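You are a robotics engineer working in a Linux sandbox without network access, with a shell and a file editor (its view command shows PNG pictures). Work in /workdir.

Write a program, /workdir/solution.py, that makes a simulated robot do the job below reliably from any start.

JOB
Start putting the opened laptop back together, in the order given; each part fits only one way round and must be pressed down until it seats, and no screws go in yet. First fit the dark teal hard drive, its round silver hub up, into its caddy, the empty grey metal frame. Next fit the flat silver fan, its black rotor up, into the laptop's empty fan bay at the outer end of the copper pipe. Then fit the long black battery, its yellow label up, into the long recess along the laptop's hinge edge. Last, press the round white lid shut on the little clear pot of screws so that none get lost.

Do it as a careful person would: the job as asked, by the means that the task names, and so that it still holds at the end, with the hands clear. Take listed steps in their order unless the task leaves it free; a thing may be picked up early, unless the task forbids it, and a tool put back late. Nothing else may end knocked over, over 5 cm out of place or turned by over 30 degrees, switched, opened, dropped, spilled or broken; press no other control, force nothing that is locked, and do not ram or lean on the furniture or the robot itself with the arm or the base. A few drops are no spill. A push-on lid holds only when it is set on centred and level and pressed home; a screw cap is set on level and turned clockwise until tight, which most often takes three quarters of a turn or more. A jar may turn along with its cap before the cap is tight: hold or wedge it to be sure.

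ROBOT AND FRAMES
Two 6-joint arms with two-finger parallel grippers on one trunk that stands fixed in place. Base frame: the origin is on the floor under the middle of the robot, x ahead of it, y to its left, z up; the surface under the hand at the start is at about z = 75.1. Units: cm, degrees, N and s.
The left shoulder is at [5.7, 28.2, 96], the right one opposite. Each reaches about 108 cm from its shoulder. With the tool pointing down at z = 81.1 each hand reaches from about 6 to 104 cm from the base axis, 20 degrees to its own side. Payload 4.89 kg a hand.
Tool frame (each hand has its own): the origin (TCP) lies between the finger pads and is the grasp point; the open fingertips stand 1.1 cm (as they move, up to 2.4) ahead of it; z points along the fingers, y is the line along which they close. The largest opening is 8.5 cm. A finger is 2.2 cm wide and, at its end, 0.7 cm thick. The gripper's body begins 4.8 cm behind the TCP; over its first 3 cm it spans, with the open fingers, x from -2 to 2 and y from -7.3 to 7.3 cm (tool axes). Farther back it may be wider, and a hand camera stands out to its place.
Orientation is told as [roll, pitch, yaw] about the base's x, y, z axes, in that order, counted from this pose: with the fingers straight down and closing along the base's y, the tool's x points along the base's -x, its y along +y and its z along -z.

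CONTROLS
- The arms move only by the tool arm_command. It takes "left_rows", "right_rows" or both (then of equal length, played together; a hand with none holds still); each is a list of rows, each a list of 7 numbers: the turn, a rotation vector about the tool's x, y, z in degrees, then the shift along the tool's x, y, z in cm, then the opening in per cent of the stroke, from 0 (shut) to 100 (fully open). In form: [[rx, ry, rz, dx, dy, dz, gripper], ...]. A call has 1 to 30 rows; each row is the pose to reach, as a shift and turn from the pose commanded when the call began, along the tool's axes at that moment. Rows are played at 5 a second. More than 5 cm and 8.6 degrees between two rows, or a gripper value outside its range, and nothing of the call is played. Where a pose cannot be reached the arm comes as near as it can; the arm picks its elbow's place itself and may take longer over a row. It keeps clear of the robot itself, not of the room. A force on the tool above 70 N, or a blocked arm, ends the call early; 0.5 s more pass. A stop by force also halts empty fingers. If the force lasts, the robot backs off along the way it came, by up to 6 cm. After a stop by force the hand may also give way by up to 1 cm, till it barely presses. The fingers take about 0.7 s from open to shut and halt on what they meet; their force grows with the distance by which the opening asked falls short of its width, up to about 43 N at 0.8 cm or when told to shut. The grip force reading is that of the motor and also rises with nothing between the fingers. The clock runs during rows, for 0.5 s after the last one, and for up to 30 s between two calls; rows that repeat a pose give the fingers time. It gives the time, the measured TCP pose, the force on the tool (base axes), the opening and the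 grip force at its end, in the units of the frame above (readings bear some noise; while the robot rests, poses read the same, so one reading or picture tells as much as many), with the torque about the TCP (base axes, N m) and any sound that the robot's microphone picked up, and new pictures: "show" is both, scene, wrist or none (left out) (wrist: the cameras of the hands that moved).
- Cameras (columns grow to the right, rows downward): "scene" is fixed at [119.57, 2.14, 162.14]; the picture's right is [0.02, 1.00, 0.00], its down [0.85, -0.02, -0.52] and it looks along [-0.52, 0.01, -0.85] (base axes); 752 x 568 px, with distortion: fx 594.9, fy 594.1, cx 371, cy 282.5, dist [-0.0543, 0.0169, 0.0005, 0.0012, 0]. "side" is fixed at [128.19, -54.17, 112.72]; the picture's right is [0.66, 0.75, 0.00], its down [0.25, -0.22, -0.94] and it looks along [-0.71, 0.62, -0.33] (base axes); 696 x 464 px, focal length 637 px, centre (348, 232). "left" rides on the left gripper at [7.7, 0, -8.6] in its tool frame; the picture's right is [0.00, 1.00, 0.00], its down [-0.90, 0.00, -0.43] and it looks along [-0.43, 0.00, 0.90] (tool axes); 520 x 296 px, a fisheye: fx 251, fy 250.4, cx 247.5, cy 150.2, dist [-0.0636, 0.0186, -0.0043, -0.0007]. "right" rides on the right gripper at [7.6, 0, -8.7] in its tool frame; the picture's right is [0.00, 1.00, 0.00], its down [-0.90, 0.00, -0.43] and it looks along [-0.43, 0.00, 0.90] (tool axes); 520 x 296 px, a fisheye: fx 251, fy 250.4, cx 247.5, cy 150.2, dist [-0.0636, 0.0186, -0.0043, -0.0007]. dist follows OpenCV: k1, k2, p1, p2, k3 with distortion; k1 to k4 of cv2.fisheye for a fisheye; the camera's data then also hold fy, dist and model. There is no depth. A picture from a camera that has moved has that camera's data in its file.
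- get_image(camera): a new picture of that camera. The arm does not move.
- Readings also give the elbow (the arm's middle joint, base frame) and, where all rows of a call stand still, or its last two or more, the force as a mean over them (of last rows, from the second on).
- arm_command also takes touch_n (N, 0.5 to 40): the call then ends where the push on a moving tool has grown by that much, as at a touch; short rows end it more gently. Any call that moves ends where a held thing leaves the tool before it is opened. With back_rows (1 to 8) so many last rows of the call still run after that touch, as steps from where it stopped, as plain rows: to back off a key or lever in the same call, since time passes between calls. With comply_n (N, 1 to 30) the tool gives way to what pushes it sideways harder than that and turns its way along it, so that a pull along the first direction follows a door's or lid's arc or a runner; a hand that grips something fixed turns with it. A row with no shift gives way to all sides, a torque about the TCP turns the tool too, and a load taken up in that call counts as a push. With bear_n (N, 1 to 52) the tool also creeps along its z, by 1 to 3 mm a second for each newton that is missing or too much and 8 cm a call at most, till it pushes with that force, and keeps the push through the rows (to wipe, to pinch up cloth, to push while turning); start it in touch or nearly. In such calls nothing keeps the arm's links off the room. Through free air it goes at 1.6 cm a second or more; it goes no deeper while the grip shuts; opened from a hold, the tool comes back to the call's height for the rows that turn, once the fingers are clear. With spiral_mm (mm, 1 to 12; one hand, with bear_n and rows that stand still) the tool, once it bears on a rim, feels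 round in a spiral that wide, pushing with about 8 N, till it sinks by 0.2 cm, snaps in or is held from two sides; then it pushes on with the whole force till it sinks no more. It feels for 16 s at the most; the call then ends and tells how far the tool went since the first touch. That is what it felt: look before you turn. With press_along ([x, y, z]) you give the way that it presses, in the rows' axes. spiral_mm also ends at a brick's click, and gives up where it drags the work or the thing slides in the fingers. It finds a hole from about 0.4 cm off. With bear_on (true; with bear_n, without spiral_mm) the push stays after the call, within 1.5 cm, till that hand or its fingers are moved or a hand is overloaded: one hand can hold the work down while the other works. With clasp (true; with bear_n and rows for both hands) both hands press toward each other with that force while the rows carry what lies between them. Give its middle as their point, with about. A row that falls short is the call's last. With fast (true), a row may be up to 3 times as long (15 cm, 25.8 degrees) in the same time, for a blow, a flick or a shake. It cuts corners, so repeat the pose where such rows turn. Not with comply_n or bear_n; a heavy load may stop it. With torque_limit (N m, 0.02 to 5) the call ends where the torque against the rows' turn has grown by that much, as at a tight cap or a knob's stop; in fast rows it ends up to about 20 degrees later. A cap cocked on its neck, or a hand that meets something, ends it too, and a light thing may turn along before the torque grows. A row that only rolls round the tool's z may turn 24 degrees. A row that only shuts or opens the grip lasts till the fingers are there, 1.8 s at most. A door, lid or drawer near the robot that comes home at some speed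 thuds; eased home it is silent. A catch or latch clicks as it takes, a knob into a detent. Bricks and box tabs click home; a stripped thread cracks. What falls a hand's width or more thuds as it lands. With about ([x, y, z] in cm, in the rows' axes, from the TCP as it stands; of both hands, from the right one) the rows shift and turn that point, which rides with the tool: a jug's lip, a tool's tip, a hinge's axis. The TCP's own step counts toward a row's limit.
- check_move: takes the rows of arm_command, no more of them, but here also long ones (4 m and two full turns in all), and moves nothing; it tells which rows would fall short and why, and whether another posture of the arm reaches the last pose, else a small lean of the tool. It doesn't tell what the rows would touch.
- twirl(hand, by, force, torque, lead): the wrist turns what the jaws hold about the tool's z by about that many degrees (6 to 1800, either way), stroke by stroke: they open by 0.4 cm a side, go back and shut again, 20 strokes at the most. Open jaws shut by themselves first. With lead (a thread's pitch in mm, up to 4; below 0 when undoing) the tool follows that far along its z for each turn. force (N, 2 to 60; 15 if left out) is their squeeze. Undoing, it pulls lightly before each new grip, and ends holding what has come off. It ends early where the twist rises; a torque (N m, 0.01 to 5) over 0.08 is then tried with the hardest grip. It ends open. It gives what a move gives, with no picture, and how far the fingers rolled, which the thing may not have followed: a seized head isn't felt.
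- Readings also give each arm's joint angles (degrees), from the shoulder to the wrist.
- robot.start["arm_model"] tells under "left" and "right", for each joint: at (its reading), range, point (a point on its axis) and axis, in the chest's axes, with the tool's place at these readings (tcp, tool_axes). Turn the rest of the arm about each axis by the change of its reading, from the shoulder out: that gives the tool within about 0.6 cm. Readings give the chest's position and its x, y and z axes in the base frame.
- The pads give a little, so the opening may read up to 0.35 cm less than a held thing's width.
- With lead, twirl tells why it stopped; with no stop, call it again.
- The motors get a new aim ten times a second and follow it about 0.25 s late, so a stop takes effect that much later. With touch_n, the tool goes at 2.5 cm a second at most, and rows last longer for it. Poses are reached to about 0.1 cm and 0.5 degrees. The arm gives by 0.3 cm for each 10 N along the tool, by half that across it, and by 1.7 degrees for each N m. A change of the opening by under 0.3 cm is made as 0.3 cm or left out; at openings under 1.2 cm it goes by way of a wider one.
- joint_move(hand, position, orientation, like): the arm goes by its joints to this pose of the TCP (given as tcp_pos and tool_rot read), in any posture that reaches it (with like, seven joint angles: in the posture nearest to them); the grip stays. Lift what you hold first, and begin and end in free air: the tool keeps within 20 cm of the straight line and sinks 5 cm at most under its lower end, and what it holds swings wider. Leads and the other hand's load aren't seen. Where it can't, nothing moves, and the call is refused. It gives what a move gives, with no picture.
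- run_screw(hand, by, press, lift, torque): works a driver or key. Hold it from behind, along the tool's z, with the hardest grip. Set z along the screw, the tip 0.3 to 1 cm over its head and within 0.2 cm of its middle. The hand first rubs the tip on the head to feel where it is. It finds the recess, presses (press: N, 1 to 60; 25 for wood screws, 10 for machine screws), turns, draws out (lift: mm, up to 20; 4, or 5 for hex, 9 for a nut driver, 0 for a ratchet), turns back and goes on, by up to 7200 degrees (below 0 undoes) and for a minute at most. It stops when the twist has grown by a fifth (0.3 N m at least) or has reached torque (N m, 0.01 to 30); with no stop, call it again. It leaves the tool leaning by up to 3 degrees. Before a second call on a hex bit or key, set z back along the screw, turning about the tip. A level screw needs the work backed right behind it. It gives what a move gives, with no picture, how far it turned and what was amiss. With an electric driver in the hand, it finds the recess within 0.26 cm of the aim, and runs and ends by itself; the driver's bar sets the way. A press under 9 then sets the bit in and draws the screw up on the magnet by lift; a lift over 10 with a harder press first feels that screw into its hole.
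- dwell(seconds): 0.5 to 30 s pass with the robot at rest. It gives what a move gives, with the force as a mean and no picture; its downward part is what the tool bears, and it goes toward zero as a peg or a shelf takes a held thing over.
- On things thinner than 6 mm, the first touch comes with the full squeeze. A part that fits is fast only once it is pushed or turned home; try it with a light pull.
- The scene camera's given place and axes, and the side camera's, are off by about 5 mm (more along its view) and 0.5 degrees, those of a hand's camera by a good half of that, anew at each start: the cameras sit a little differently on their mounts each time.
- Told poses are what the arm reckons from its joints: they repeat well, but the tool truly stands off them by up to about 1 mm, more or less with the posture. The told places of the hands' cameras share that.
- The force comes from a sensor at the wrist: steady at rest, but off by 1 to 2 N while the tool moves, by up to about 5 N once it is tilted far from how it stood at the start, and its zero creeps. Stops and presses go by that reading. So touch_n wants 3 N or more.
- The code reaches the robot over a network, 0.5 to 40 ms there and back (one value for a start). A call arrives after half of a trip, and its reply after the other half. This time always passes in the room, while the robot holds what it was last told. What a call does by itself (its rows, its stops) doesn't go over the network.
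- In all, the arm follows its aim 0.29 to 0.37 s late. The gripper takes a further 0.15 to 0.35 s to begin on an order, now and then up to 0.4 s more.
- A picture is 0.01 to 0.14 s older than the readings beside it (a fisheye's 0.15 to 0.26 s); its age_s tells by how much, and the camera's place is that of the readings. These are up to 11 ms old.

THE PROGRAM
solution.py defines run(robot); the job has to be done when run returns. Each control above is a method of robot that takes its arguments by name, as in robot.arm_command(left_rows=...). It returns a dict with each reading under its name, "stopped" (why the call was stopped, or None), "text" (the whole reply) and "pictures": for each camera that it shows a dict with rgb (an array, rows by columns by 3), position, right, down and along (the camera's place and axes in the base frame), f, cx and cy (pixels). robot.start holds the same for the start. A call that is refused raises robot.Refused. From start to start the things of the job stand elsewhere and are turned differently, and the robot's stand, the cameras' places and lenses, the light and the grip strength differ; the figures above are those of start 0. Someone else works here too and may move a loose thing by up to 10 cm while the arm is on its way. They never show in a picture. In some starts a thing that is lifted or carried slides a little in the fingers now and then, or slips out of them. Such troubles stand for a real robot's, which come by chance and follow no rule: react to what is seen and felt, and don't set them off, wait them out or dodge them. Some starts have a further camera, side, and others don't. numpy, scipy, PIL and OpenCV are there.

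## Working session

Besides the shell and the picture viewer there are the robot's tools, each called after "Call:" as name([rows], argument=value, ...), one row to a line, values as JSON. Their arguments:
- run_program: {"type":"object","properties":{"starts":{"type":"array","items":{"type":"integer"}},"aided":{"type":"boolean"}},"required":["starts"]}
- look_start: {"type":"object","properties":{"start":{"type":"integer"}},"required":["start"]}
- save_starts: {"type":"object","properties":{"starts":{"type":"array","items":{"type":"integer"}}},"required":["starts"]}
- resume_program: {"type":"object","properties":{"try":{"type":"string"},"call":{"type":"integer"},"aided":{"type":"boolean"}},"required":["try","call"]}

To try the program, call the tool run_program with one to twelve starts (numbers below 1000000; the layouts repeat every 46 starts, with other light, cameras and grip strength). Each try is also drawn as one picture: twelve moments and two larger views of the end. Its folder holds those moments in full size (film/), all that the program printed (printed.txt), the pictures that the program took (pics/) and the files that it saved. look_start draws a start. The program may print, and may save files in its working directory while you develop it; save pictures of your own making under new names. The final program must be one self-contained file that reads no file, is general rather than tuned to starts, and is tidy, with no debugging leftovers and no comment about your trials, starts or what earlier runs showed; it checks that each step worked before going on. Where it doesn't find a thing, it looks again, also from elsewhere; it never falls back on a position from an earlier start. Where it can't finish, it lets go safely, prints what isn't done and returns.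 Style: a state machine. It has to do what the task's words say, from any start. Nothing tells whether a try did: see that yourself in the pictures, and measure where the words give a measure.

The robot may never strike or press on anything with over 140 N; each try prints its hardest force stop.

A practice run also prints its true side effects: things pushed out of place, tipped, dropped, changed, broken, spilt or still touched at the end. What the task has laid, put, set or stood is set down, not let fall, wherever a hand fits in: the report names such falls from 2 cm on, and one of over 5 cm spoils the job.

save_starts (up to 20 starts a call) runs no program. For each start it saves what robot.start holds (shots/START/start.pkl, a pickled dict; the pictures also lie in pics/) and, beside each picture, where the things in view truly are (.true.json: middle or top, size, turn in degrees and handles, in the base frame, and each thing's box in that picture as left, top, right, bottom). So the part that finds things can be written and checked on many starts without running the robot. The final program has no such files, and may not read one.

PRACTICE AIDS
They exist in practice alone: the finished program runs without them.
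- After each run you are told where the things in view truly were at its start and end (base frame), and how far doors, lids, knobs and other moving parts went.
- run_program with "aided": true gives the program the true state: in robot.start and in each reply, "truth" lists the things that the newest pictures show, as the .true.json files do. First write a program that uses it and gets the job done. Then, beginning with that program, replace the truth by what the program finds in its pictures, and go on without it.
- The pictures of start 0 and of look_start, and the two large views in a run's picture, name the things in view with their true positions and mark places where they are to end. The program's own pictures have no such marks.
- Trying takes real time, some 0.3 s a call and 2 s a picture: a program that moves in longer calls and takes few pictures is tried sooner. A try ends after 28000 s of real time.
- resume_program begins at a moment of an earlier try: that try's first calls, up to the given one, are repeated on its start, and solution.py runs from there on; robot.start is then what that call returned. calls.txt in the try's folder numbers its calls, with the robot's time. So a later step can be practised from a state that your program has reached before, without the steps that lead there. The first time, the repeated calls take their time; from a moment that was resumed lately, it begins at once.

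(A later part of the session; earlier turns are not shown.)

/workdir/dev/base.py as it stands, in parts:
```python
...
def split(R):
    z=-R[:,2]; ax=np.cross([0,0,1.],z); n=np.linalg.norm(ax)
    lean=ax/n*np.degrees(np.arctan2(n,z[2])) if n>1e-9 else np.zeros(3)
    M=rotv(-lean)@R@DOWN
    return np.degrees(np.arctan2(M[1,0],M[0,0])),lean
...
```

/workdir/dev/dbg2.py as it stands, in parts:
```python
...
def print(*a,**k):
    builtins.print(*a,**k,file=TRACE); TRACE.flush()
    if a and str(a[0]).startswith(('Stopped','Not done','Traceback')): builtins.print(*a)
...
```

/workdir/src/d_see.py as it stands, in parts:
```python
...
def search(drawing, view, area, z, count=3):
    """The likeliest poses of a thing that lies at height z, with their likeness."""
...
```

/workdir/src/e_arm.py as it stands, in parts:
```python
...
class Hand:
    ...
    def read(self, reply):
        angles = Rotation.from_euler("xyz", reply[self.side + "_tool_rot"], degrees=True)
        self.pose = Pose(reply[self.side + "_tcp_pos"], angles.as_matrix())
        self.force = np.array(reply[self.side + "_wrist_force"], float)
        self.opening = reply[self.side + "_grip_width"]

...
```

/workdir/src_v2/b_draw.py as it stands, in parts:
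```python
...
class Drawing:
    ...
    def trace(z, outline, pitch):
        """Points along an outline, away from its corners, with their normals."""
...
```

```bash
cd /workdir && cat src/b_draw.py src/c_models.py src/d_see.py; cat dev/dbg2.py; cat dev/x7.py
```

```text
# ------------------------------------------------------------------ drawings of the things

CLOTH, BLACK, DARK, GREY = (95, 60, 44), (28, 28, 26), (52, 52, 48), (95, 95, 92)
STEEL, PALE, WHITE = (140, 138, 132), (170, 172, 168), (205, 203, 198)
TEAL, BLUE, SKY, GREEN = (32, 72, 70), (58, 80, 105), (65, 115, 165), (48, 96, 52)
GOLD, YELLOW, COPPER = (150, 122, 60), (212, 188, 55), (172, 105, 65)


def box(x0, x1, y0, y1):
    return [(x0, y0), (x1, y0), (x1, y1), (x0, y1)]


def disc(x, y, radius):
    return [(x + radius * np.cos(a), y + radius * np.sin(a)) for a in np.radians(np.arange(0, 360, 7.5))]


class Drawing:
    """A thing's top side as patches (colour, height, outline), painted in their order.

    The edges of patches with a height are used for fitting; those with None only give the look.
    """
    GRAIN = 0.02

    def __init__(self, name, top, patches, pitch=0.2, round_=False):
        self.name, self.top, self.round = name, top, round_
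        corners = np.concatenate([outline for _, _, outline in patches])
        self.low, self.high = corners.min(0), corners.max(0)
        self.hull = cv2.convexHull(corners.astype(np.float32))[:, 0]
        self.origin = self.low - 1.5
        width, height = np.ceil((self.high + 1.5 - self.origin) / self.GRAIN).astype(int)
        self.paint = np.full((height, width, 3), CLOTH, np.uint8)
        self.cover = np.zeros((height, width), np.uint8)
        for colour, _, outline in patches:
            outline = [np.round(self.pixels(outline) * 16).astype(np.int32)]
            cv2.fillPoly(self.paint, outline, colour, shift=4)
            cv2.fillPoly(self.cover, outline, 255, shift=4)
        samples = np.concatenate([self.trace(z, outline, pitch) for _, z, outline in patches if z is not None])
        sides = [self.colours(samples[:, :2] + d * samples[:, 3:5]) for d in (-0.04, 0.04)]
        samples = samples[np.abs(sides[0] - sides[1]).max(1) > 15]
        self.points, self.normals = samples[:, :3], samples[:, 3:]

    @staticmethod
    def trace(z, outline, pitch):
        """Points along an outline, away from its corners, with their normals."""
        loop = np.array(list(outline) + [outline[0]], float)
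        run = np.r_[0, np.cumsum(np.linalg.norm(np.diff(loop, axis=0), axis=1))]
        count = max(8, int(run[-1] / pitch))
        spots = (np.arange(count) + 0.5) * run[-1] / count
        before, at, after = (np.c_[np.interp(s, run, loop[:, 0]), np.interp(s, run, loop[:, 1])]
                             for s in ((spots + d) % run[-1] for d in (-0.07, 0, 0.07)))
        chord = after - before
        length = np.linalg.norm(chord, axis=1)
        rows = np.c_[at, np.full(count, z), chord[:, 1] / length, -chord[:, 0] / length, np.zeros(count)]
        return rows[length > 0.131]

    @cached_property
    def rim(self):
        """Points on the table all round the thing."""
        return self.trace(0.0, self.hull, 0.8)[:, :3]

    def pixels(self, points):
        return (np.asarray(points) - self.origin) / self.GRAIN

    def colours(self, points):
        return sample(self.paint, self.pixels(points))

    def template(self, yaw, grain):
        """The colours and the weights of the drawing turned by yaw, centred on its origin."""
        frame = Pose.flat(0, 0, 0, yaw)
        half = np.ceil((np.abs(self.hull @ frame.R[:2, :2].T).max(0) + 0.6) / grain).astype(int)
        fine = [(np.arange((2 * h + 1) * 3) - 3 * h - 1) * grain / 3 for h in half]
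        spots = self.pixels(np.dstack(np.meshgrid(*fine)) @ frame.R[:2, :2])
        colour, cover = (cv2.resize(sample(layer, spots), tuple(2 * half + 1), interpolation=cv2.INTER_AREA)
                         for layer in (self.paint, self.cover))
        weight = cv2.dilate(cover, cv2.getStructuringElement(cv2.MORPH_ELLIPSE, (2 * int(0.55 / grain) + 1,) * 2))
        return cv2.GaussianBlur(colour, (0, 0), 0.7), (weight > 20).astype(np.float32)


def sample(image, pixels):
    """The image's values at the given (column, row) places, of any shape."""
    pixels = np.asarray(pixels, np.float32)
    grid = pixels.reshape(len(pixels), -1, 2)
    values = cv2.remap(image, grid, None, cv2.INTER_LINEAR, borderMode=cv2.BORDER_REPLICATE)
    return values.reshape(pixels.shape[:-1] + image.shape[2:]).astype(np.float32)


# Each drawing has its origin on the thing's underside; the laptop's is on the table under it.
DRIVE = Drawing("hard drive", 0.7, [
    (DARK, None, box(-5, 5, -3.5, 3.5)),
    (GOLD, None, box(-5, -4.55, -2.05, 2.25)),
    (TEAL, None, [(-4.52, -3.3), (1.24, -3.31), (2.19, -2.4), (2.2, 2.82), (1.59, 3.31), (-4.52, 3.3)]),
    (PALE, 0.67, disc(-0.4, 0, 1.12)), (GOLD, None, disc(-0.4, 0, 0.97)), (PALE, None, disc(-0.4, 0, 0.45)),
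    *[(STEEL, 0.7, disc(x, y, 0.31)) for x in (-3.6, 4.06) for y in (-3.085, 3.085)],
    (PALE, 0.69, box(-2.54, -1.97, -2.33, -1.28)), (PALE, 0.6, box(2.8, 3.61, 1.17, 2.02)),
    *[(PALE, 0.6, disc(x, y, 0.19)) for x, y in ((2.61, 0.49), (4.21, 0.99), (3.61, -2.01))]])

CADDY = Drawing("caddy", 0.5, [
    (DARK, None, box(-5, 4.8, -3.55, 3.55)),
    (CLOTH, 0.06, box(-4.2, 3.61, -2.78, 2.8)),
    (GREY, None, box(4.1, 4.8, -3.55, 3.55)),
    (STEEL, 0.47, box(4.75, 4.86, -3.5, 3.5)),
    (STEEL, 0.52, box(4.8, 5.8, 2.49, 3.16)), (STEEL, 0.52, box(4.8, 5.8, -3.14, -2.45)),
    (STEEL, 0.49, disc(5.85, 2.82, 0.33)), (STEEL, 0.49, disc(5.85, -2.82, 0.33)),
    (STEEL, 0.86, box(-6.05, 4.9, 3.56, 3.66)), (STEEL, 0.86, box(-6.05, 4.9, -3.63, -3.53)),
    (STEEL, 0.87, disc(-6.02, 3.32, 0.31)), (STEEL, 0.87, disc(-6.02, -3.25, 0.31)),
    *[(DARK, None, disc(x, y, 0.12)) for x, y in ((5.85, 2.82), (5.85, -2.82), (-6.02, 3.32), (-6.02, -3.25))]],
    pitch=0.25)

FAN = Drawing("fan", 0.7, [
    (PALE, 0.71, [(-3.47, -3.1), (0.44, -3.0), (1.61, -2.72), (2.32, -2.26), (2.86, -1.63), (3.17, -0.84),
                  (3.35, 0.23), (3.19, 1.29), (2.79, 2.36), (2.16, 3.19), (1.32, 3.8), (0.61, 4.04),
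                  (-0.71, 4.21), (-3.49, 4.06)]),
    (WHITE, None, box(-3.6, -2.65, -0.4, 3.2)),
    (BLACK, 0.68, disc(-0.02, -0.02, 1.99)), (DARK, None, disc(0, 0, 1.15))])

BATTERY = Drawing("battery", 1.0, [
    (DARK, None, [(-14.35, -1.15), (-5.2, -1.15), (-5.2, -1.7), (14.35, -1.55), (14.35, 1.7), (-14.35, 1.7)]),
    (YELLOW, 0.98, box(-5.14, 4.84, -1.63, -0.43)), (WHITE, 0.98, box(4.84, 9.59, -1.63, -0.43))])

POT = Drawing("pot", 1.65, [(STEEL, 1.65, disc(0, 0, 1.66)), (CLOTH, 1.65, disc(0, 0, 1.56))], pitch=0.15, round_=True)

LID = Drawing("lid", 0.7, [(WHITE, 0.68, disc(0, 0, 1.86))], pitch=0.15, round_=True)

LAPTOP = Drawing("laptop", 1.4, [
    (DARK, None, box(-17.45, 17.45, -12.3, 12.2)),
    (PALE, None, box(-16.7, 17, -3.8, 8.65)), (PALE, None, box(-15, -3.6, -11.6, -3.7)),
    (BLUE, None, box(-3, 17.3, -12, 1)),
    (DARK, 1.04, box(-12.57, -5.64, -10.52, -4.99)), (DARK, 1.03, box(-14.34, -13.33, -10.91, -7.74)),
    (DARK, None, box(-2, 0.4, 6.1, 8.3)), (DARK, None, box(2.7, 6.6, 6.15, 8.3)), (DARK, None, box(6, 8.2, 1.2, 3)),
    (DARK, 1.1, box(9.8, 13.65, 8.59, 9.6)),
    (WHITE, 1.55, box(-1.54, 0.41, 6.86, 7.73)),
    (GREEN, None, box(3.65, 5.85, 1, 3.9)), (WHITE, 1.66, box(3.65, 5.85, 1.6, 3.25)),
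    (STEEL, 1.43, [(14.01, 9.25), (17.1, 9.36), (17.06, 11.39), (15.42, 11.38), (15.3, 10.52), (14.06, 10.41)]),
    (DARK, 1.46, disc(14.52, 9.92, 0.19)), (DARK, 1.46, disc(16.18, 9.93, 0.19)),
    (GREY, 1.47, [(-17.52, 9.83), (-14.38, 9.76), (-14.45, 10.36), (-15.83, 10.41), (-15.88, 11.28), (-17.52, 11.22)]),
    (STEEL, None, box(15.9, 16.9, 1.2, 8.3)),
    (COPPER, None, [(5.75, -3.25), (11.14, -3.19), (12.77, -2.8), (14.14, -2.13), (15.18, -1.11), (15.73, 0.03),
                    (15.95, 1.24), (15.9, 4.78), (14.95, 4.78), (14.95, 0.6), (14.2, -0.9), (13.28, -1.63),
                    (11.98, -2.17), (10.56, -2.37), (5.73, -2.59)]),
    (DARK, 2.03, box(14.88, 15.91, 1.42, 1.99)), (WHITE, 2.05, box(14.95, 15.9, 4.76, 8.43)),
    (YELLOW, 1.85, box(16.06, 17.41, 0.36, 1.06)),
    *[(WHITE, 1.7, disc(x, y, 0.29)) for x, y in ((10.54, -0.22), (11.24, -0.23), (11.93, -0.49), (11.84, -1.25))],
    (WHITE, 1.56, box(9.62, 10.2, 0, 1.03)),
    (GREEN, None, box(4.3, 11.2, -7.65, -5)), (WHITE, 1.66, box(5.19, 10.52, -6.86, -5.75)),
    (WHITE, 1.56, box(13.77, 15.38, -5.1, -4.37)), (WHITE, 1.73, box(15.86, 17.37, -4.67, -3.07)),
    (WHITE, 1.74, box(15.38, 17.41, -8.56, -7.35)), (WHITE, None, box(1.89, 3.15, -11.35, -10)),
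    *[(DARK, 1.05, disc(x, y, 0.14)) for x, y in ((-11.07, 7.93), (-7.4, 7.93), (-7.42, 4.93), (-10.32, 2.93),
                                                 (-6.3, 2.97), (-11.02, 0.97), (-6.98, 1.0), (-15.37, 3.0))],
    (GREY, 1.02, box(-5.37, -3.8, 5.65, 6.29)), (GREY, 1.02, box(-5.37, -3.81, -0.06, 0.59))], pitch=0.25)

# ------------------------------------------------------------------ seeing

LYING = (5.0, 5.0, 0.0, 0.0, 0.0, 30.0)      # how far a pose may differ from the guess: shifts, turns
LOOSE = (2.0, 2.0, 0.4, 5.0, 5.0, 20.0)
HELD = (2.0, 2.0, 0.02, 0.0, 0.0, 20.0)
SLID = (2.0, 2.0, 0.3, 0.0, 8.0, 20.0)
KNOWN = (0.1, 0.1, 0.0, 0.0, 0.0, 0.1)
MOUNT_PLAY = (0.4, 0.4, 0.4, 0.4, 0.4, 0.4)
GOOD_FIT = 0.4
SURE_FIT = 0.7


class View:
    """A picture with its camera. A hand camera's view also knows the hand, which hides things."""

    def __init__(self, picture, mount=None, tool=None, opening=None):
        self.data, self.tool, self.opening = picture, tool, opening
        self.rgb = np.asarray(picture["rgb"], np.float32)
        axes = np.array([picture[name] for name in ("right", "down", "along")], float).T
        self.told = Pose(picture["position"], Rotation.from_matrix(axes).as_matrix())
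        self.camera = self.told if mount is None else self.told.nudged(mount)
        self.screens = []

    def project(self, points, camera=None):
        x, y, z = np.moveaxis((camera or self.camera).inverse()(points), -1, 0)
        k = self.data.get("dist")
        if self.data.get("model") == "fisheye":
            radius = np.hypot(x, y) + 1e-9
            angle = np.minimum(np.arctan2(radius, z), 1.35)
            scale = angle * np.polyval([k[3], k[2], k[1], k[0], 1], angle ** 2) / radius
            x, y = x * scale, y * scale
        else:
            x, y = np.clip(x / np.maximum(z, 1e-3), -1.5, 1.5), np.clip(y / np.maximum(z, 1e-3), -1.5, 1.5)
            if k is not None:
                r2 = x * x + y * y
                gain = np.polyval([k[4], k[1], k[0], 1], r2)
                x, y = (x * gain + 2 * k[2] * x * y + k[3] * (r2 + 2 * x * x),
                        y * gain + 2 * k[3] * x * y + k[2] * (r2 + 2 * y * y))
        return np.stack([self.data["f"] * x + self.data["cx"],
                         self.data.get("fy", self.data["f"]) * y + self.data["cy"]], -1)

    def shows(self, points):
        """Which points lie in the picture and are hidden neither by the hand nor by a screen."""
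        pixels = self.project(points)
        shown = ((pixels > 3) & (pixels < np.array(self.rgb.shape[1::-1]) - 4)).all(-1)
        if self.tool is not None:
            shown &= np.linalg.norm(pixels - [self.data["cx"], self.data["cy"]], axis=-1) < 215
            eye, ends = (self.tool.inverse()(p) for p in (self.camera.p, points))
            for x in (1.3, 0.0, -1.3):
                share = (eye[0] - x) / np.maximum(eye[0] - ends[..., 0], 1e-3)
                _, y, z = np.moveaxis(eye + (ends - eye) * share[..., None], -1, 0)
                behind = tip_reach(self.opening) + 0.25 - z
                beside = np.abs(y) - self.opening / 2
                finger = (beside > -0.2 - 1.2 * np.maximum(behind - 3.5, 0)) & (beside < 1.2 + 0.9 * behind)
                shown &= ~((share < 1.03) & (behind > 0) & (finger | (z < -3.6)))
        for drawing, pose in self.screens:
            eye, ends = (pose.inverse()(p) for p in (self.camera.p, points))
            for z in (0.0, drawing.top):
                share = (eye[2] - z) / np.maximum(eye[2] - ends[..., 2], 1e-3)
                spot = (eye + (ends - eye) * share[..., None])[..., :2]
                inside = (np.linalg.norm(spot, axis=-1) < drawing.high[0] + 0.1 if drawing.round else
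                          ((spot > drawing.low - 0.05) & (spot < drawing.high + 0.05)).all(-1))
                shown &= ~(inside & (share < 1.0))
        return shown

    @cached_property
    def cloth(self):
        """1 where the picture shows the tablecloth, which is reddish and has little blue."""
        red, green, blue = np.moveaxis(np.log(cv2.GaussianBlur(self.rgb, (0, 0), 2.0) + 4.0), -1, 0)
        redness = red - green
        brown = redness > np.percentile(redness, 75)
        return ((redness > 0.2 * np.median(redness[brown])) & (blue < np.median(blue[brown]) + 0.75)).astype(np.float32)

    def from_above(self, area, z, grain):
        """The picture laid flat on a plane, rows along y; its known part; the first cell's place."""
        xs, ys = (np.arange(low, high, grain) for low, high in area)
        points = np.dstack(np.meshgrid(xs, ys) + (np.full((len(ys), len(xs)), z),))
        blur = 0.4 * grain * self.data["f"] / (1.2 * (self.camera.p[2] - z))
        return (sample(cv2.GaussianBlur(self.rgb, (0, 0), blur), self.project(points)),
                self.shows(points), points[0, 0])


def tones(rgb):
    """Brightness and two colour differences, in which light and colour cast are mere offsets."""
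    r, g, b = np.moveaxis(np.log(rgb + 12.0), -1, 0)
    return np.dstack([(r + g + b) / 3, 2.5 * (r - g), 1.5 * (g - b)]).astype(np.float32)


def likeness_of_pattern(drawing, rgb, known, grain):
    """For each cell of a flat picture: how well the drawing matches there, and at which yaw."""
    image = tones(rgb)
    image = (image - np.median(image[known], 0)) * known[..., None]
    energy = (image ** 2).sum(2)
    best, best_yaw = np.zeros(known.shape, np.float32), np.zeros(known.shape)

    def summed(layer, kernel):
        return cv2.filter2D(layer, -1, kernel, borderType=cv2.BORDER_CONSTANT)

    for yaw in np.arange(-180, 180, 5 if drawing is BATTERY else 7.5):
        colours, weight = drawing.template(yaw, grain)
        weight /= weight.sum()
        pattern = tones(colours)
        pattern -= np.tensordot(weight, pattern, 2)
        spread = np.sum(weight[..., None] * pattern ** 2)
        match = sum(summed(image[..., c], weight * pattern[..., c]) for c in range(3))
        variance = summed(energy, weight) - (summed(image, weight) ** 2).sum(2)
        likeness = match / np.sqrt(spread * (np.maximum(variance, 0) + 0.1 * spread))
        best_yaw[likeness > best] = yaw
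        best = np.maximum(best, likeness)
    return best, best_yaw


def likeness_of_circle(drawing, rgb, known, grain):
    """The same for the lid, a pale disc, and for the pot, of which only the pale rim shows."""
    blue = np.log(rgb[..., 2] + 12.0)
    blue[~known] = np.median(blue[known])
    size, votes = blue.shape[::-1], np.zeros(blue.shape, np.float32)

    def at(radius, angle):
        shift = np.c_[np.eye(2), -along(angle)[:2] * radius / grain]
< truncated lines 272-281 >
... += np.clip(contrast, -0.3, 1)
    return votes / len(angles), np.zeros(blue.shape)


def search(drawing, view, area, z, count=3):
    """The likeliest poses of a thing that lies at height z, with their likeness."""
    size = np.max(drawing.high - drawing.low)
    grain = 0.1 if drawing.round else float(np.clip(size / 40, 0.2, 0.35 if drawing is BATTERY else 0.6))
    area = [(low - size / 2, high + size / 2) for low, high in area]
    rgb, known, corner = view.from_above(area, z + drawing.top, grain)
    if known.sum() < 50:
        return []
    best, yaws = (likeness_of_circle if drawing.round else likeness_of_pattern)(drawing, rgb, known, grain)
    for axis, (low, high) in enumerate(TABLE_AREA):
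        places = corner[axis] + np.arange(best.shape[1 - axis]) * grain
        best *= np.expand_dims((places > low) & (places < high), axis)
    found = []
    for _ in range(count):
        _, likeness, _, (column, row) = cv2.minMaxLoc(best)
        if likeness < 0.3:
            break
        found.append((likeness, Pose.flat(corner[0] + column * grain, corner[1] + row * grain, z, yaws[row, column])))
        cv2.circle(best, (column, row), int(max(2.0, size / 4) / grain), 0, -1)
    return found


def match_edges(drawing, pose, view, reach):
    """For each edge point in view: where the picture shows it, within reach pixels across the edge.

    Gives the points, their places and normals in the picture, and how alike they look.
    """
    shown = view.shows(pose(drawing.points))
    if drawing is LID:      # on the camera's side its wall may look just like its top
        shown &= np.sum((pose.inverse()(view.camera.p) - drawing.points) * drawing.normals, 1) < 0.5
    points, normals = drawing.points[shown], drawing.normals[shown]
    if len(points) == 0:
        return points, np.zeros((0, 2)), np.zeros((0, 2)), np.zeros(0)
    at = view.project(pose(points))
    across, tangent = ((view.project(pose(points + 0.01 * d)) - at) / 0.01 for d in (normals, np.cross(UP, normals)))
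    tangent /= np.linalg.norm(tangent, axis=1, keepdims=True) + 1e-9
    normal = tangent[:, ::-1] * [1, -1]
    scale = np.sum(across * normal, 1)
    normal *= np.sign(scale)[:, None]
    steps = np.arange(-24, 25) / 6 / np.maximum(np.abs(scale), 1.0)[:, None]
    expected = drawing.colours(points[:, None, :2] + steps[..., None] * normals[:, None, :2])
    expected = gaussian_filter1d(expected, 5.0, axis=1, order=1, mode="nearest")[:, 9:40:3] * 6
    offsets = np.arange(-2 * reach - 8, 2 * reach + 9) / 2
    line = at[:, None] + offsets[:, None] * normal[:, None]
    seen = sum(sample(view.rgb, line + side * tangent[:, None]) for side in (-1, 0, 1)) / 3
    seen = gaussian_filter1d(seen, 0.8, axis=1, order=1, mode="nearest")[:, 2:-2] * 2
    windows = np.lib.stride_tricks.sliding_window_view(seen, expected.shape[1], axis=1)
    wanted = np.sum(expected ** 2, (1, 2))[:, None] + 1e-6
    overlap = np.einsum("nsck,nkc->ns", windows, expected)
    likeness = overlap / np.sqrt(wanted * (np.sum(windows ** 2, (2, 3)) + 0.02 * wanted + 6))
    merit = np.maximum(likeness, 0) ** 2 * np.minimum(overlap / wanted, 0.6) * (1 - 0.3 * np.linspace(-1, 1, likeness.shape[1]) ** 2)
    peak = (overlap[:, 1:-1] >= overlap[:, :-2]) & (overlap[:, 1:-1] >= overlap[:, 2:])
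    rows, k = np.arange(len(at)), np.argmax(merit[:, 1:-1] * peak, 1) + 1
    before, top, after = (overlap[rows, k + d] for d in (-1, 0, 1))
    shift = (k + np.clip(0.5 * (after - before) / np.maximum(2 * top - before - after, 1e-6), -1, 1) - 2 * reach - 1) / 2
    return points, at + shift[:, None] * normal, normal, likeness[rows, k] * peak[rows, k - 1]


@dataclass
class Sighting:
    pose: Pose
    fit: float                  # the share of the edges in view that lie where the drawing has them
    shown: float                # the share of the drawing's edges that were in view
    mount: np.ndarray = None


def fit_drawing(drawing, guess, views, play=LYING, reaches=(12, 6, 3, 2), mount=None):
    """Fit a pose to the edges in the views; with a mount given, fit the camera's mount as well."""
    play = np.r_[play, MOUNT_PLAY if mount is not None else np.zeros(6)]
    play[5] *= not drawing.round
    free = np.flatnonzero(play)
    state = np.r_[np.zeros(6), np.zeros(6) if mount is None else mount]

    def misfit(state):
        pose = guess.nudged(state[:6])
        return np.concatenate([
            np.sum((view.project(pose(points), None if mount is None else view.told.nudged(state[6:])) - at) * normal, 1)
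            for view, (points, at, normal, _) in zip(views, matches)])

    for reach in reaches:
        if mount is not None:
            for view in views:
                view.camera = view.told.nudged(state[6:])
        matches = [match_edges(drawing, guess.nudged(state[:6]), view, reach) for view in views]
        likeness = np.concatenate([match[3] for match in matches])
        if len(likeness) < 12:
            return Sighting(guess, 0.0, 0.0, mount)
        errors = misfit(state)
        slopes = np.array([misfit(state + 0.01 * np.eye(12)[k]) - errors for k in free]).T / 0.01
        step = np.zeros(len(free))
        for width in np.geomspace(reach / 2, max(reach / 8, 0.4), 8):
            weights = np.clip((likeness - 0.4) / 0.5, 0, 1) ** 2 / (1 + ((errors + slopes @ step) / width) ** 2) ** 2
            step = -np.linalg.solve((slopes.T * weights) @ slopes + np.diag(play[free] ** -2.0),
                                    (slopes.T * weights) @ errors + state[free] / play[free] ** 2)
        state[free] += step
    agreeing = (np.abs(misfit(state)) < 0.8) & (likeness > 0.6)
    return Sighting(guess.nudged(state[:6]), float(agreeing.mean()), len(agreeing) / len(drawing.points), state[6:])


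def recognise(drawing, view, guesses, loose):
    """The best sighting of a thing near the guesses, or None. A loose thing may lie on top of another."""
    area = [(centre - 11.0, centre + 11.0) for centre in guesses[0].p[:2]]
    found = [pose for height in ((0.0, 1.5) if loose else (0.0,))
             for _, pose in search(drawing, view, area, TABLE_Z + height, 2)]
    sightings = []
    for pose in guesses + found:
        if loose:
            sighting = fit_drawing(drawing, pose, [view], LOOSE, (12, 8, 5, 3, 2))
            pose = sighting.pose
        if not loose or pose.p[2] < TABLE_Z + 0.4:
            flat = fit_drawing(drawing, pose.levelled().at_height(TABLE_Z), [view])
            sighting = sighting if loose and sighting.fit > flat.fit + 0.08 else flat
        sightings.append(sighting)
    best = max(sightings, key=lambda sighting: sighting.fit * min(sighting.shown, 0.5))
    return best if best.fit > (GOOD_FIT if drawing is CADDY else SURE_FIT) and best.shown > 0.2 else None


class Floorplan:
    """How far each place on the table is from the things that lie there, but for one of them."""
    GRAIN = 0.25

    def __init__(self, views, poses, but):
        xs, ys = (np.arange(low, high, self.GRAIN) for low, high in TABLE_AREA)
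        points = np.dstack(np.meshgrid(xs, ys) + (np.full((len(ys), len(xs)), TABLE_Z),))
        self.corner = points[0, 0, :2]
        taken = np.zeros(points.shape[:2], np.uint8)
        for view in views:
            taken |= view.shows(points) & (sample(view.cloth, view.project(points)) < 0.5)
        own = [self.cells(poses[but](but.rim)).round().astype(np.int32)]
        cv2.fillPoly(taken, own, 0)
        cv2.polylines(taken, own, True, 0, 6)
        taken = cv2.morphologyEx(taken, cv2.MORPH_OPEN, np.ones((3, 3), np.uint8))
        for drawing, pose in poses.items():
            if drawing is not but:
                cv2.fillPoly(taken, [self.cells(pose(drawing.rim)).round().astype(np.int32)], 1)
        self.room = (cv2.distanceTransform(1 - taken, cv2.DIST_L2, 5)
                     - cv2.distanceTransform(taken, cv2.DIST_L2, 5)) * self.GRAIN

    def cells(self, points):
        return (points[:, :2] - self.corner) / self.GRAIN

    def clearance(self, points):
        return float(sample(self.room, self.cells(points)).min())


def tip_reach(opening):
    """How far the fingertips stand ahead of the TCP: they swing forward as the hand shuts."""
    return float(np.interp(opening, [0, 1.7, 3.0, 3.7, 4.7, 5.9, 7.0, 7.8, 8.5],
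                           [2.36, 2.41, 2.32, 2.24, 2.10, 1.89, 1.61, 1.33, 1.07]))


# ---- debugging hooks
import pickle, time, traceback
import builtins
TRACE=open('trace.txt','w'); SUM=[]
def print(*a,**k):
    builtins.print(*a,**k,file=TRACE); TRACE.flush()
    if a and str(a[0]).startswith(('Stopped','Not done','Traceback')): builtins.print(*a)
LOG=[]; TRUE={}; CLOCK=[0.0]; CALLS=[0]
def P(p): return 'None' if p is None else '(%.2f %.2f %.2f | %.2f t%.1f)'%(*p.p,p.yaw,p.tilt)
def SS(s): return 'None' if s is None else '%s fit %.2f shown %.2f'%(P(s.pose),s.fit,s.shown)
def dump(): pickle.dump(LOG,open('log.pkl','wb'))
class Spy:
    def __init__(s,robot): s.r=robot; s.start=robot.start; s.Refused=robot.Refused
    def __getattr__(s,n):
        f=getattr(s.r,n)
        def g(**k):
            r=f(**k); CALLS[0]+=1; CLOCK[0]=r.get('time',CLOCK[0]); s.last=r
            for t in r.get('truth',[]) or []: TRUE[t['name']]=t
            extra=[l[:160] for l in r.get('text','').split('\n') if l.startswith('heard')]
            if r.get('stopped') and 'by as much as' not in r['stopped']: extra.append('STOP '+r['stopped'][:100])
            extra+=[l[:200] for l in r.get('text','').split('\n') if 'out of reach' in l]
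            if any('out of reach' in e for e in extra): SUM.append('SHORT')
            if any('pop' in e for e in extra): SUM.append('pop')
            if extra: print('      >> t%.0f'%CLOCK[0],*extra)
            return r
        return g
_vinit=View.__init__
def _vi(self,picture,mount=None,tool=None,opening=None):
    _vinit(self,picture,mount,tool,opening); self.number=len(LOG)
    pose=None if tool is None else tool@Pose([0,0,0],FLIP)
    LOG.append(dict(pic=dict(picture,rgb=cv2.imencode('.png',np.asarray(picture['rgb']))[1].tobytes()),mount=mount,pose=pose and (pose.p,pose.R),w=opening,side='',truth=dict(TRUE),fits=[],time=CLOCK[0]))
View.__init__=_vi
_fit=fit_drawing; QUIET=[0]
def _note(d,s,views,g):
    for v in views: LOG[v.number]['fits'].append((d.name,s.pose.p,s.pose.R,s.fit,s.shown,[(x.name,p.p,p.R) for x,p in v.screens],g.p,g.R))
def fit_drawing(d,g,views,*a,**k):
    s=_fit(d,g,views,*a,**k)
    if not QUIET[0]:
        _note(d,s,views,g); print('     v%d %s %s moved %.2f'%(views[0].number,d.name,SS(s),apart(s.pose,g)),np.round(s.mount,2) if k.get('mount') is not None else '')
    else: QUIET.append(round(s.fit,2))
    return s
_rec=recognise
def recognise(d,v,g,loose):
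    QUIET[:]=[1]; s=_rec(d,v,g,loose); all_=QUIET[1:]; QUIET[:]=[0]
    print('     v%d REC %s %s'%(v.number,d.name,SS(s)),all_)
    g=g[0]
    if s: _note(d,s,[v],g)
    else: LOG[v.number]['miss']=(d.name,g.p,g.R)
    return s
_lah=Job.look_at_held
def _l(self):
    QUIET[:]=[1]; v=_lah(self); all_=QUIET[1:]; QUIET[:]=[0]; d=self.step.part
    print('     v%d HELD %s'%(v.number,P(self.held)),all_); _note(d,Sighting(self.poses[d],max(all_),1),[v],self.poses[d]); return v
Job.look_at_held=_l
def _wrap(name):
    f=getattr(Job,name)
    def g(self):
        print('t%.0f c%d %s %s [%s]'%(CLOCK[0],CALLS[0],name.upper(),self.step.part.name,self.hand.side),end=' ')
        if name=='judge': print('miss',P(self.seated().inverse()@self.poses[self.step.part]),'snapped',self.ear.snapped,end='')
        if name=='pick': print(self.grip.hand.side,'hold',self.step.holds.index(self.grip.hold),self.grip.yaw,self.grip.lean,'spare %.1f %.1f'%(self.grip.spare(self.poses[self.step.part]),self.grip.spare(self.seated())),'aside',P(self.aside),end='')
        if name in('lower','let_go','carry','put_aside'): print('held',P(self.held),'w',self.hand.opening,end='')
        if name=='let_go' and self.held is not None: print(' miss',P(self.seated().inverse()@self.hand.pose@self.held),end='')
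        print(); JOB[:]=[self]
        if self.step.part.name!=LAST[0]: LAST[0]=self.step.part.name; SUM.append(LAST[0])
        if name not in('judge','plan','survey'): SUM.append(dict(find='f',slide='SLIDE',pick='p'+(str(self.step.holds.index(self.grip.hold) or '') if name=='pick' else ''),carry='c',lower='l',put_aside='ASIDE',let_go='g' if name!='let_go' or self.hand.opening>self.grip.hold.width-.35 else 'SLIP' if self.held is not None else 'shut',press='P')[name])
        return f(self)
    g.__name__=name; setattr(Job,name,g)
JOB=[]; LAST=['']
for _n in 'survey find judge plan slide pick carry lower put_aside let_go press'.split(): _wrap(_n)
_fd=Hand.feel_down
def _f(self,goal,*a,**k):
    t=_fd(self,goal,*a,**k); print('     feel',t,'off goal',P(goal.inverse()@self.pose),'tip %.2f'%(self.tips_over(Pose.flat(0,0,TABLE_Z))),'F',self.force,'w',self.opening); return t
Hand.feel_down=_f
_pu=Hand.push
def _p(self,force):
    z=self.pose.p[2]; Fs=[]; rd=self.read
    def r(reply): rd(reply); Fs.append(round(self.force[2]))
    self.read=r; _pu(self,force); del self.read; print('     push',Fs,'sank %.2f'%(z-self.pose.p[2]),self.ear.snapped)
Hand.push=_p
_run=run
def run(robot):
    try: _run(Spy(robot))
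    except Exception: traceback.print_exc(); print(traceback.format_exc())
    finally: print('END t%.0f'%CLOCK[0]); builtins.print(' '.join(SUM)); dump()

def run(robot):
    import builtins
    R=Spy(robot); J=Job(R); rng=np.random.default_rng(int(abs(robot.start['left_tcp_pos'][0]*100+robot.start['right_tcp_pos'][1]*37)))
    try:
        J.survey()
        for S,N in PARTS:
          J.todo=[S]; J.next_step(); J.finished=[]; n=0; st=J.find; SUM.clear(); drop=''
          while st is not None:
            name=st.__name__; J.tries[name]+=1
            try:
              if J.tries['pick']>12 or J.tries['find']>20: raise Stuck('limit')
              if name=='carry' and n<N:
                n+=1
                if ' '.join(SUM[-2:])!='f p' or len(SUM)>2: builtins.print(S.part.name,drop,' '.join(SUM))
                SUM.clear(); J.tries.clear(); J.failures.clear()
                seat=J.seated(); u=rng.uniform(0,1)**2*RANGE[S.part.name]
                way=(J.home.p-seat.p)*[1,1,0]; way/=np.linalg.norm(way)
                p=Pose.flat(*(seat.p[:2]+way[:2]*u+rng.normal(0,.6,2)),TABLE_Z+S.carry,seat.yaw+rng.normal(0,3))
                J.haul(p); drop='drop '+P(seat.inverse()@p); print('DROP',drop)
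                J.let_go(); SUM.clear(); st=J.find
              else: st=st()
            except Slipped: st=J.let_go
            except Stuck as e:
              builtins.print(S.part.name,drop,' '.join(SUM),'STUCK',e); SUM.clear()
              if J.held is not None: J.let_go()
              break
          builtins.print(S.part.name,'end after',n,drop,' '.join(SUM))
    except Exception: traceback.print_exc()
    dump()
RANGE={"hard drive":9,"fan":24,"battery":4,"lid":4}
PARTS=((STEPS[2],10),(STEPS[3],8))
```

```bash
cd /workdir; ls runs | tail -5; ls runs/$(ls runs | tail -1)
```

```text
033_start93
033_start99
034_start48
034_start71
034_start73
calls.txt
film
film.png
log.pkl
pics
printed.txt
solution.py
trace.txt
```

```bash
cd /workdir && cat dev/lowstat.py; cat dev/sub.py; python dev/lowstat.py 2>&1 | tail -60
```

```text
import re,glob,sys
for f in sorted(sum((glob.glob(f'runs/{r}*/trace.txt') for r in sys.argv[1:]),[])):
    out=[];n={};side={}
    for l in open(f):
        m=re.match(r't\d+ c\d+ (\w+) (.*?) \[(\w+)\](.*)',l)
        if not m: continue
        st,part,s,rest=m.groups()
        if st=='LOWER': n[part]=n.get(part,0)+1; side[part]=s[0]
        if st=='LET_GO' and part=='lid': side['m']=rest.split('miss')[-1]
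    print(f.split('/')[1],{k[:4]:(v,side[k]) for k,v in n.items()},side.get('m'))
def sub(p,*pairs):
    s=open(p).read()
    for a,b in pairs:
        assert s.count(a)==1,(p,a,s.count(a)); s=s.replace(a,b)
    open(p,'w').write(s)
```

```bash
cd /workdir && cat > dev/tipstat.py <<'E'
import re,glob,sys
from collections import defaultdict
D=defaultdict(list)
for f in sorted(sum((glob.glob(f'runs/{r}*/trace.txt') for r in sys.argv[1:]),[])):
    L=open(f).read().split('\n')
    for i,l in enumerate(L):
        m=re.match(r't\d+ c\d+ LOWER (.*?) \[',l)
        if not m: continue
        tip=None;pushed=None
        for k in L[i+1:]:
            if re.match(r't\d+ c\d+ ',k): nxt=k.split()[2]; break
            t=re.search(r'feel (\w+).*tip ([-\d.]+)',k)
            if t: tip=float(t.group(2))
            if 'push' in k: pushed=k.split()[-1]
        if tip is not None: D[m.group(1),nxt,pushed].append(tip)
for k in sorted(D,key=str): print(k,len(D[k]),sorted(D[k])[:3],sorted(D[k])[len(D[k])//2],sorted(D[k])[-8:])
E
python dev/tipstat.py 022 029 033 034; python dev/lowstat.py 022 029
```

```text
('battery', 'LET_GO', 'True') 20 [1.29, 1.33, 1.34] 1.47 [1.51, 1.51, 1.57, 1.74, 1.81, 1.91, 1.95, 1.96]
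('fan', 'LET_GO', 'True') 21 [1.19, 1.22, 1.26] 1.31 [1.34, 1.34, 1.35, 1.36, 1.37, 1.4, 1.42, 1.47]
('hard drive', 'LET_GO', None) 20 [0.66, 0.67, 0.68] 0.74 [0.76, 0.76, 0.76, 0.77, 0.77, 0.77, 0.79, 0.8]
('lid', 'LET_GO', 'False') 25 [2.0, 2.03, 2.08] 2.18 [2.2, 2.22, 2.23, 2.25, 2.26, 2.27, 2.28, 2.29]
('lid', 'LET_GO', 'True') 22 [1.74, 1.79, 1.79] 1.85 [1.86, 1.86, 1.86, 1.87, 1.88, 1.88, 1.9, 1.9]
('lid', 'LOWER', None) 65 [2.13, 2.15, 2.16] 2.23 [2.29, 2.29, 2.29, 2.29, 2.3, 2.3, 2.31, 2.32]
('lid', 'PUT_ASIDE', None) 3 [2.18, 2.2, 2.25] 2.2 [2.18, 2.2, 2.25]
022_start101 {'hard': (1, 'r'), 'fan': (1, 'l'), 'batt': (1, 'l'), 'lid': (1, 'l')}  (0.07 -0.07 0.15 | 0.00 t0.4)
022_start102 {'hard': (1, 'r'), 'fan': (1, 'l'), 'batt': (1, 'l'), 'lid': (1, 'r')}  (0.13 0.10 0.15 | -0.00 t0.2)
022_start105 {'hard': (1, 'l'), 'fan': (1, 'l'), 'batt': (1, 'l'), 'lid': (1, 'l')}  (0.11 -0.06 0.15 | -0.00 t0.4)
022_start106 {'hard': (1, 'r'), 'fan': (1, 'l'), 'batt': (1, 'l'), 'lid': (1, 'l')}  (0.01 -0.14 0.09 | -0.00 t0.1)
022_start107 {'hard': (1, 'l'), 'fan': (1, 'l'), 'batt': (1, 'l'), 'lid': (1, 'l')}  (-0.01 -0.03 0.17 | -0.00 t0.1)
022_start108 {'hard': (1, 'l'), 'fan': (1, 'l'), 'batt': (1, 'l'), 'lid': (1, 'l')}  (0.03 -0.11 0.19 | -0.00 t0.2)
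022_start110 {'hard': (1, 'r'), 'fan': (1, 'l'), 'batt': (1, 'l'), 'lid': (1, 'l')}  (0.06 -0.04 0.15 | -0.00 t0.1)
022_start111 {'hard': (1, 'r'), 'fan': (1, 'l'), 'batt': (1, 'l'), 'lid': (1, 'l')}  (0.10 -0.04 0.13 | -0.00 t0.2)
022_start69 {'hard': (1, 'r'), 'fan': (1, 'l'), 'batt': (1, 'l')} None
022_start83 {'hard': (1, 'r'), 'fan': (1, 'l'), 'batt': (1, 'l'), 'lid': (2, 'l')}  (0.01 -0.16 0.03 | 0.00 t0.2)
029_start112 {'hard': (1, 'l'), 'fan': (1, 'l'), 'batt': (1, 'l'), 'lid': (1, 'l')}  (-0.01 -0.03 0.15 | 0.00 t0.1)
029_start113 {'hard': (1, 'l'), 'fan': (1, 'l'), 'batt': (1, 'l'), 'lid': (1, 'l')}  (0.08 -0.00 0.09 | -0.00 t0.1)
029_start114 {'hard': (1, 'l'), 'fan': (1, 'l'), 'batt': (1, 'l'), 'lid': (1, 'l')}  (0.07 0.04 0.10 | -0.00 t0.2)
029_start116 {'hard': (1, 'r'), 'fan': (1, 'l'), 'batt': (1, 'l'), 'lid': (1, 'l')}  (0.11 -0.09 0.18 | 0.00 t0.1)
029_start118 {'hard': (1, 'l'), 'fan': (1, 'l'), 'batt': (1, 'l'), 'lid': (1, 'l')}  (0.07 -0.09 0.11 | 0.00 t0.1)
029_start120 {'hard': (1, 'l'), 'fan': (1, 'l'), 'batt': (1, 'l'), 'lid': (1, 'l')}  (0.06 -0.00 0.13 | 0.50 t0.3)
029_start121 {'hard': (1, 'r'), 'fan': (1, 'l'), 'batt': (1, 'l'), 'lid': (2, 'l')}  (0.05 -0.16 0.11 | -0.00 t0.2)
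029_start122 {'hard': (1, 'r'), 'fan': (1, 'l'), 'batt': (1, 'l'), 'lid': (4, 'l')}  (0.20 -0.09 0.14 | 0.00 t0.1)
029_start123 {'hard': (1, 'r'), 'fan': (1, 'l'), 'batt': (1, 'l'), 'lid': (4, 'l')}  (0.19 -0.08 0.17 | 0.00 t0.1)
029_start125 {'hard': (3, 'r'), 'fan': (1, 'l'), 'batt': (1, 'l'), 'lid': (1, 'l')}  (0.05 -0.06 0.19 | 0.00 t0.2)
```

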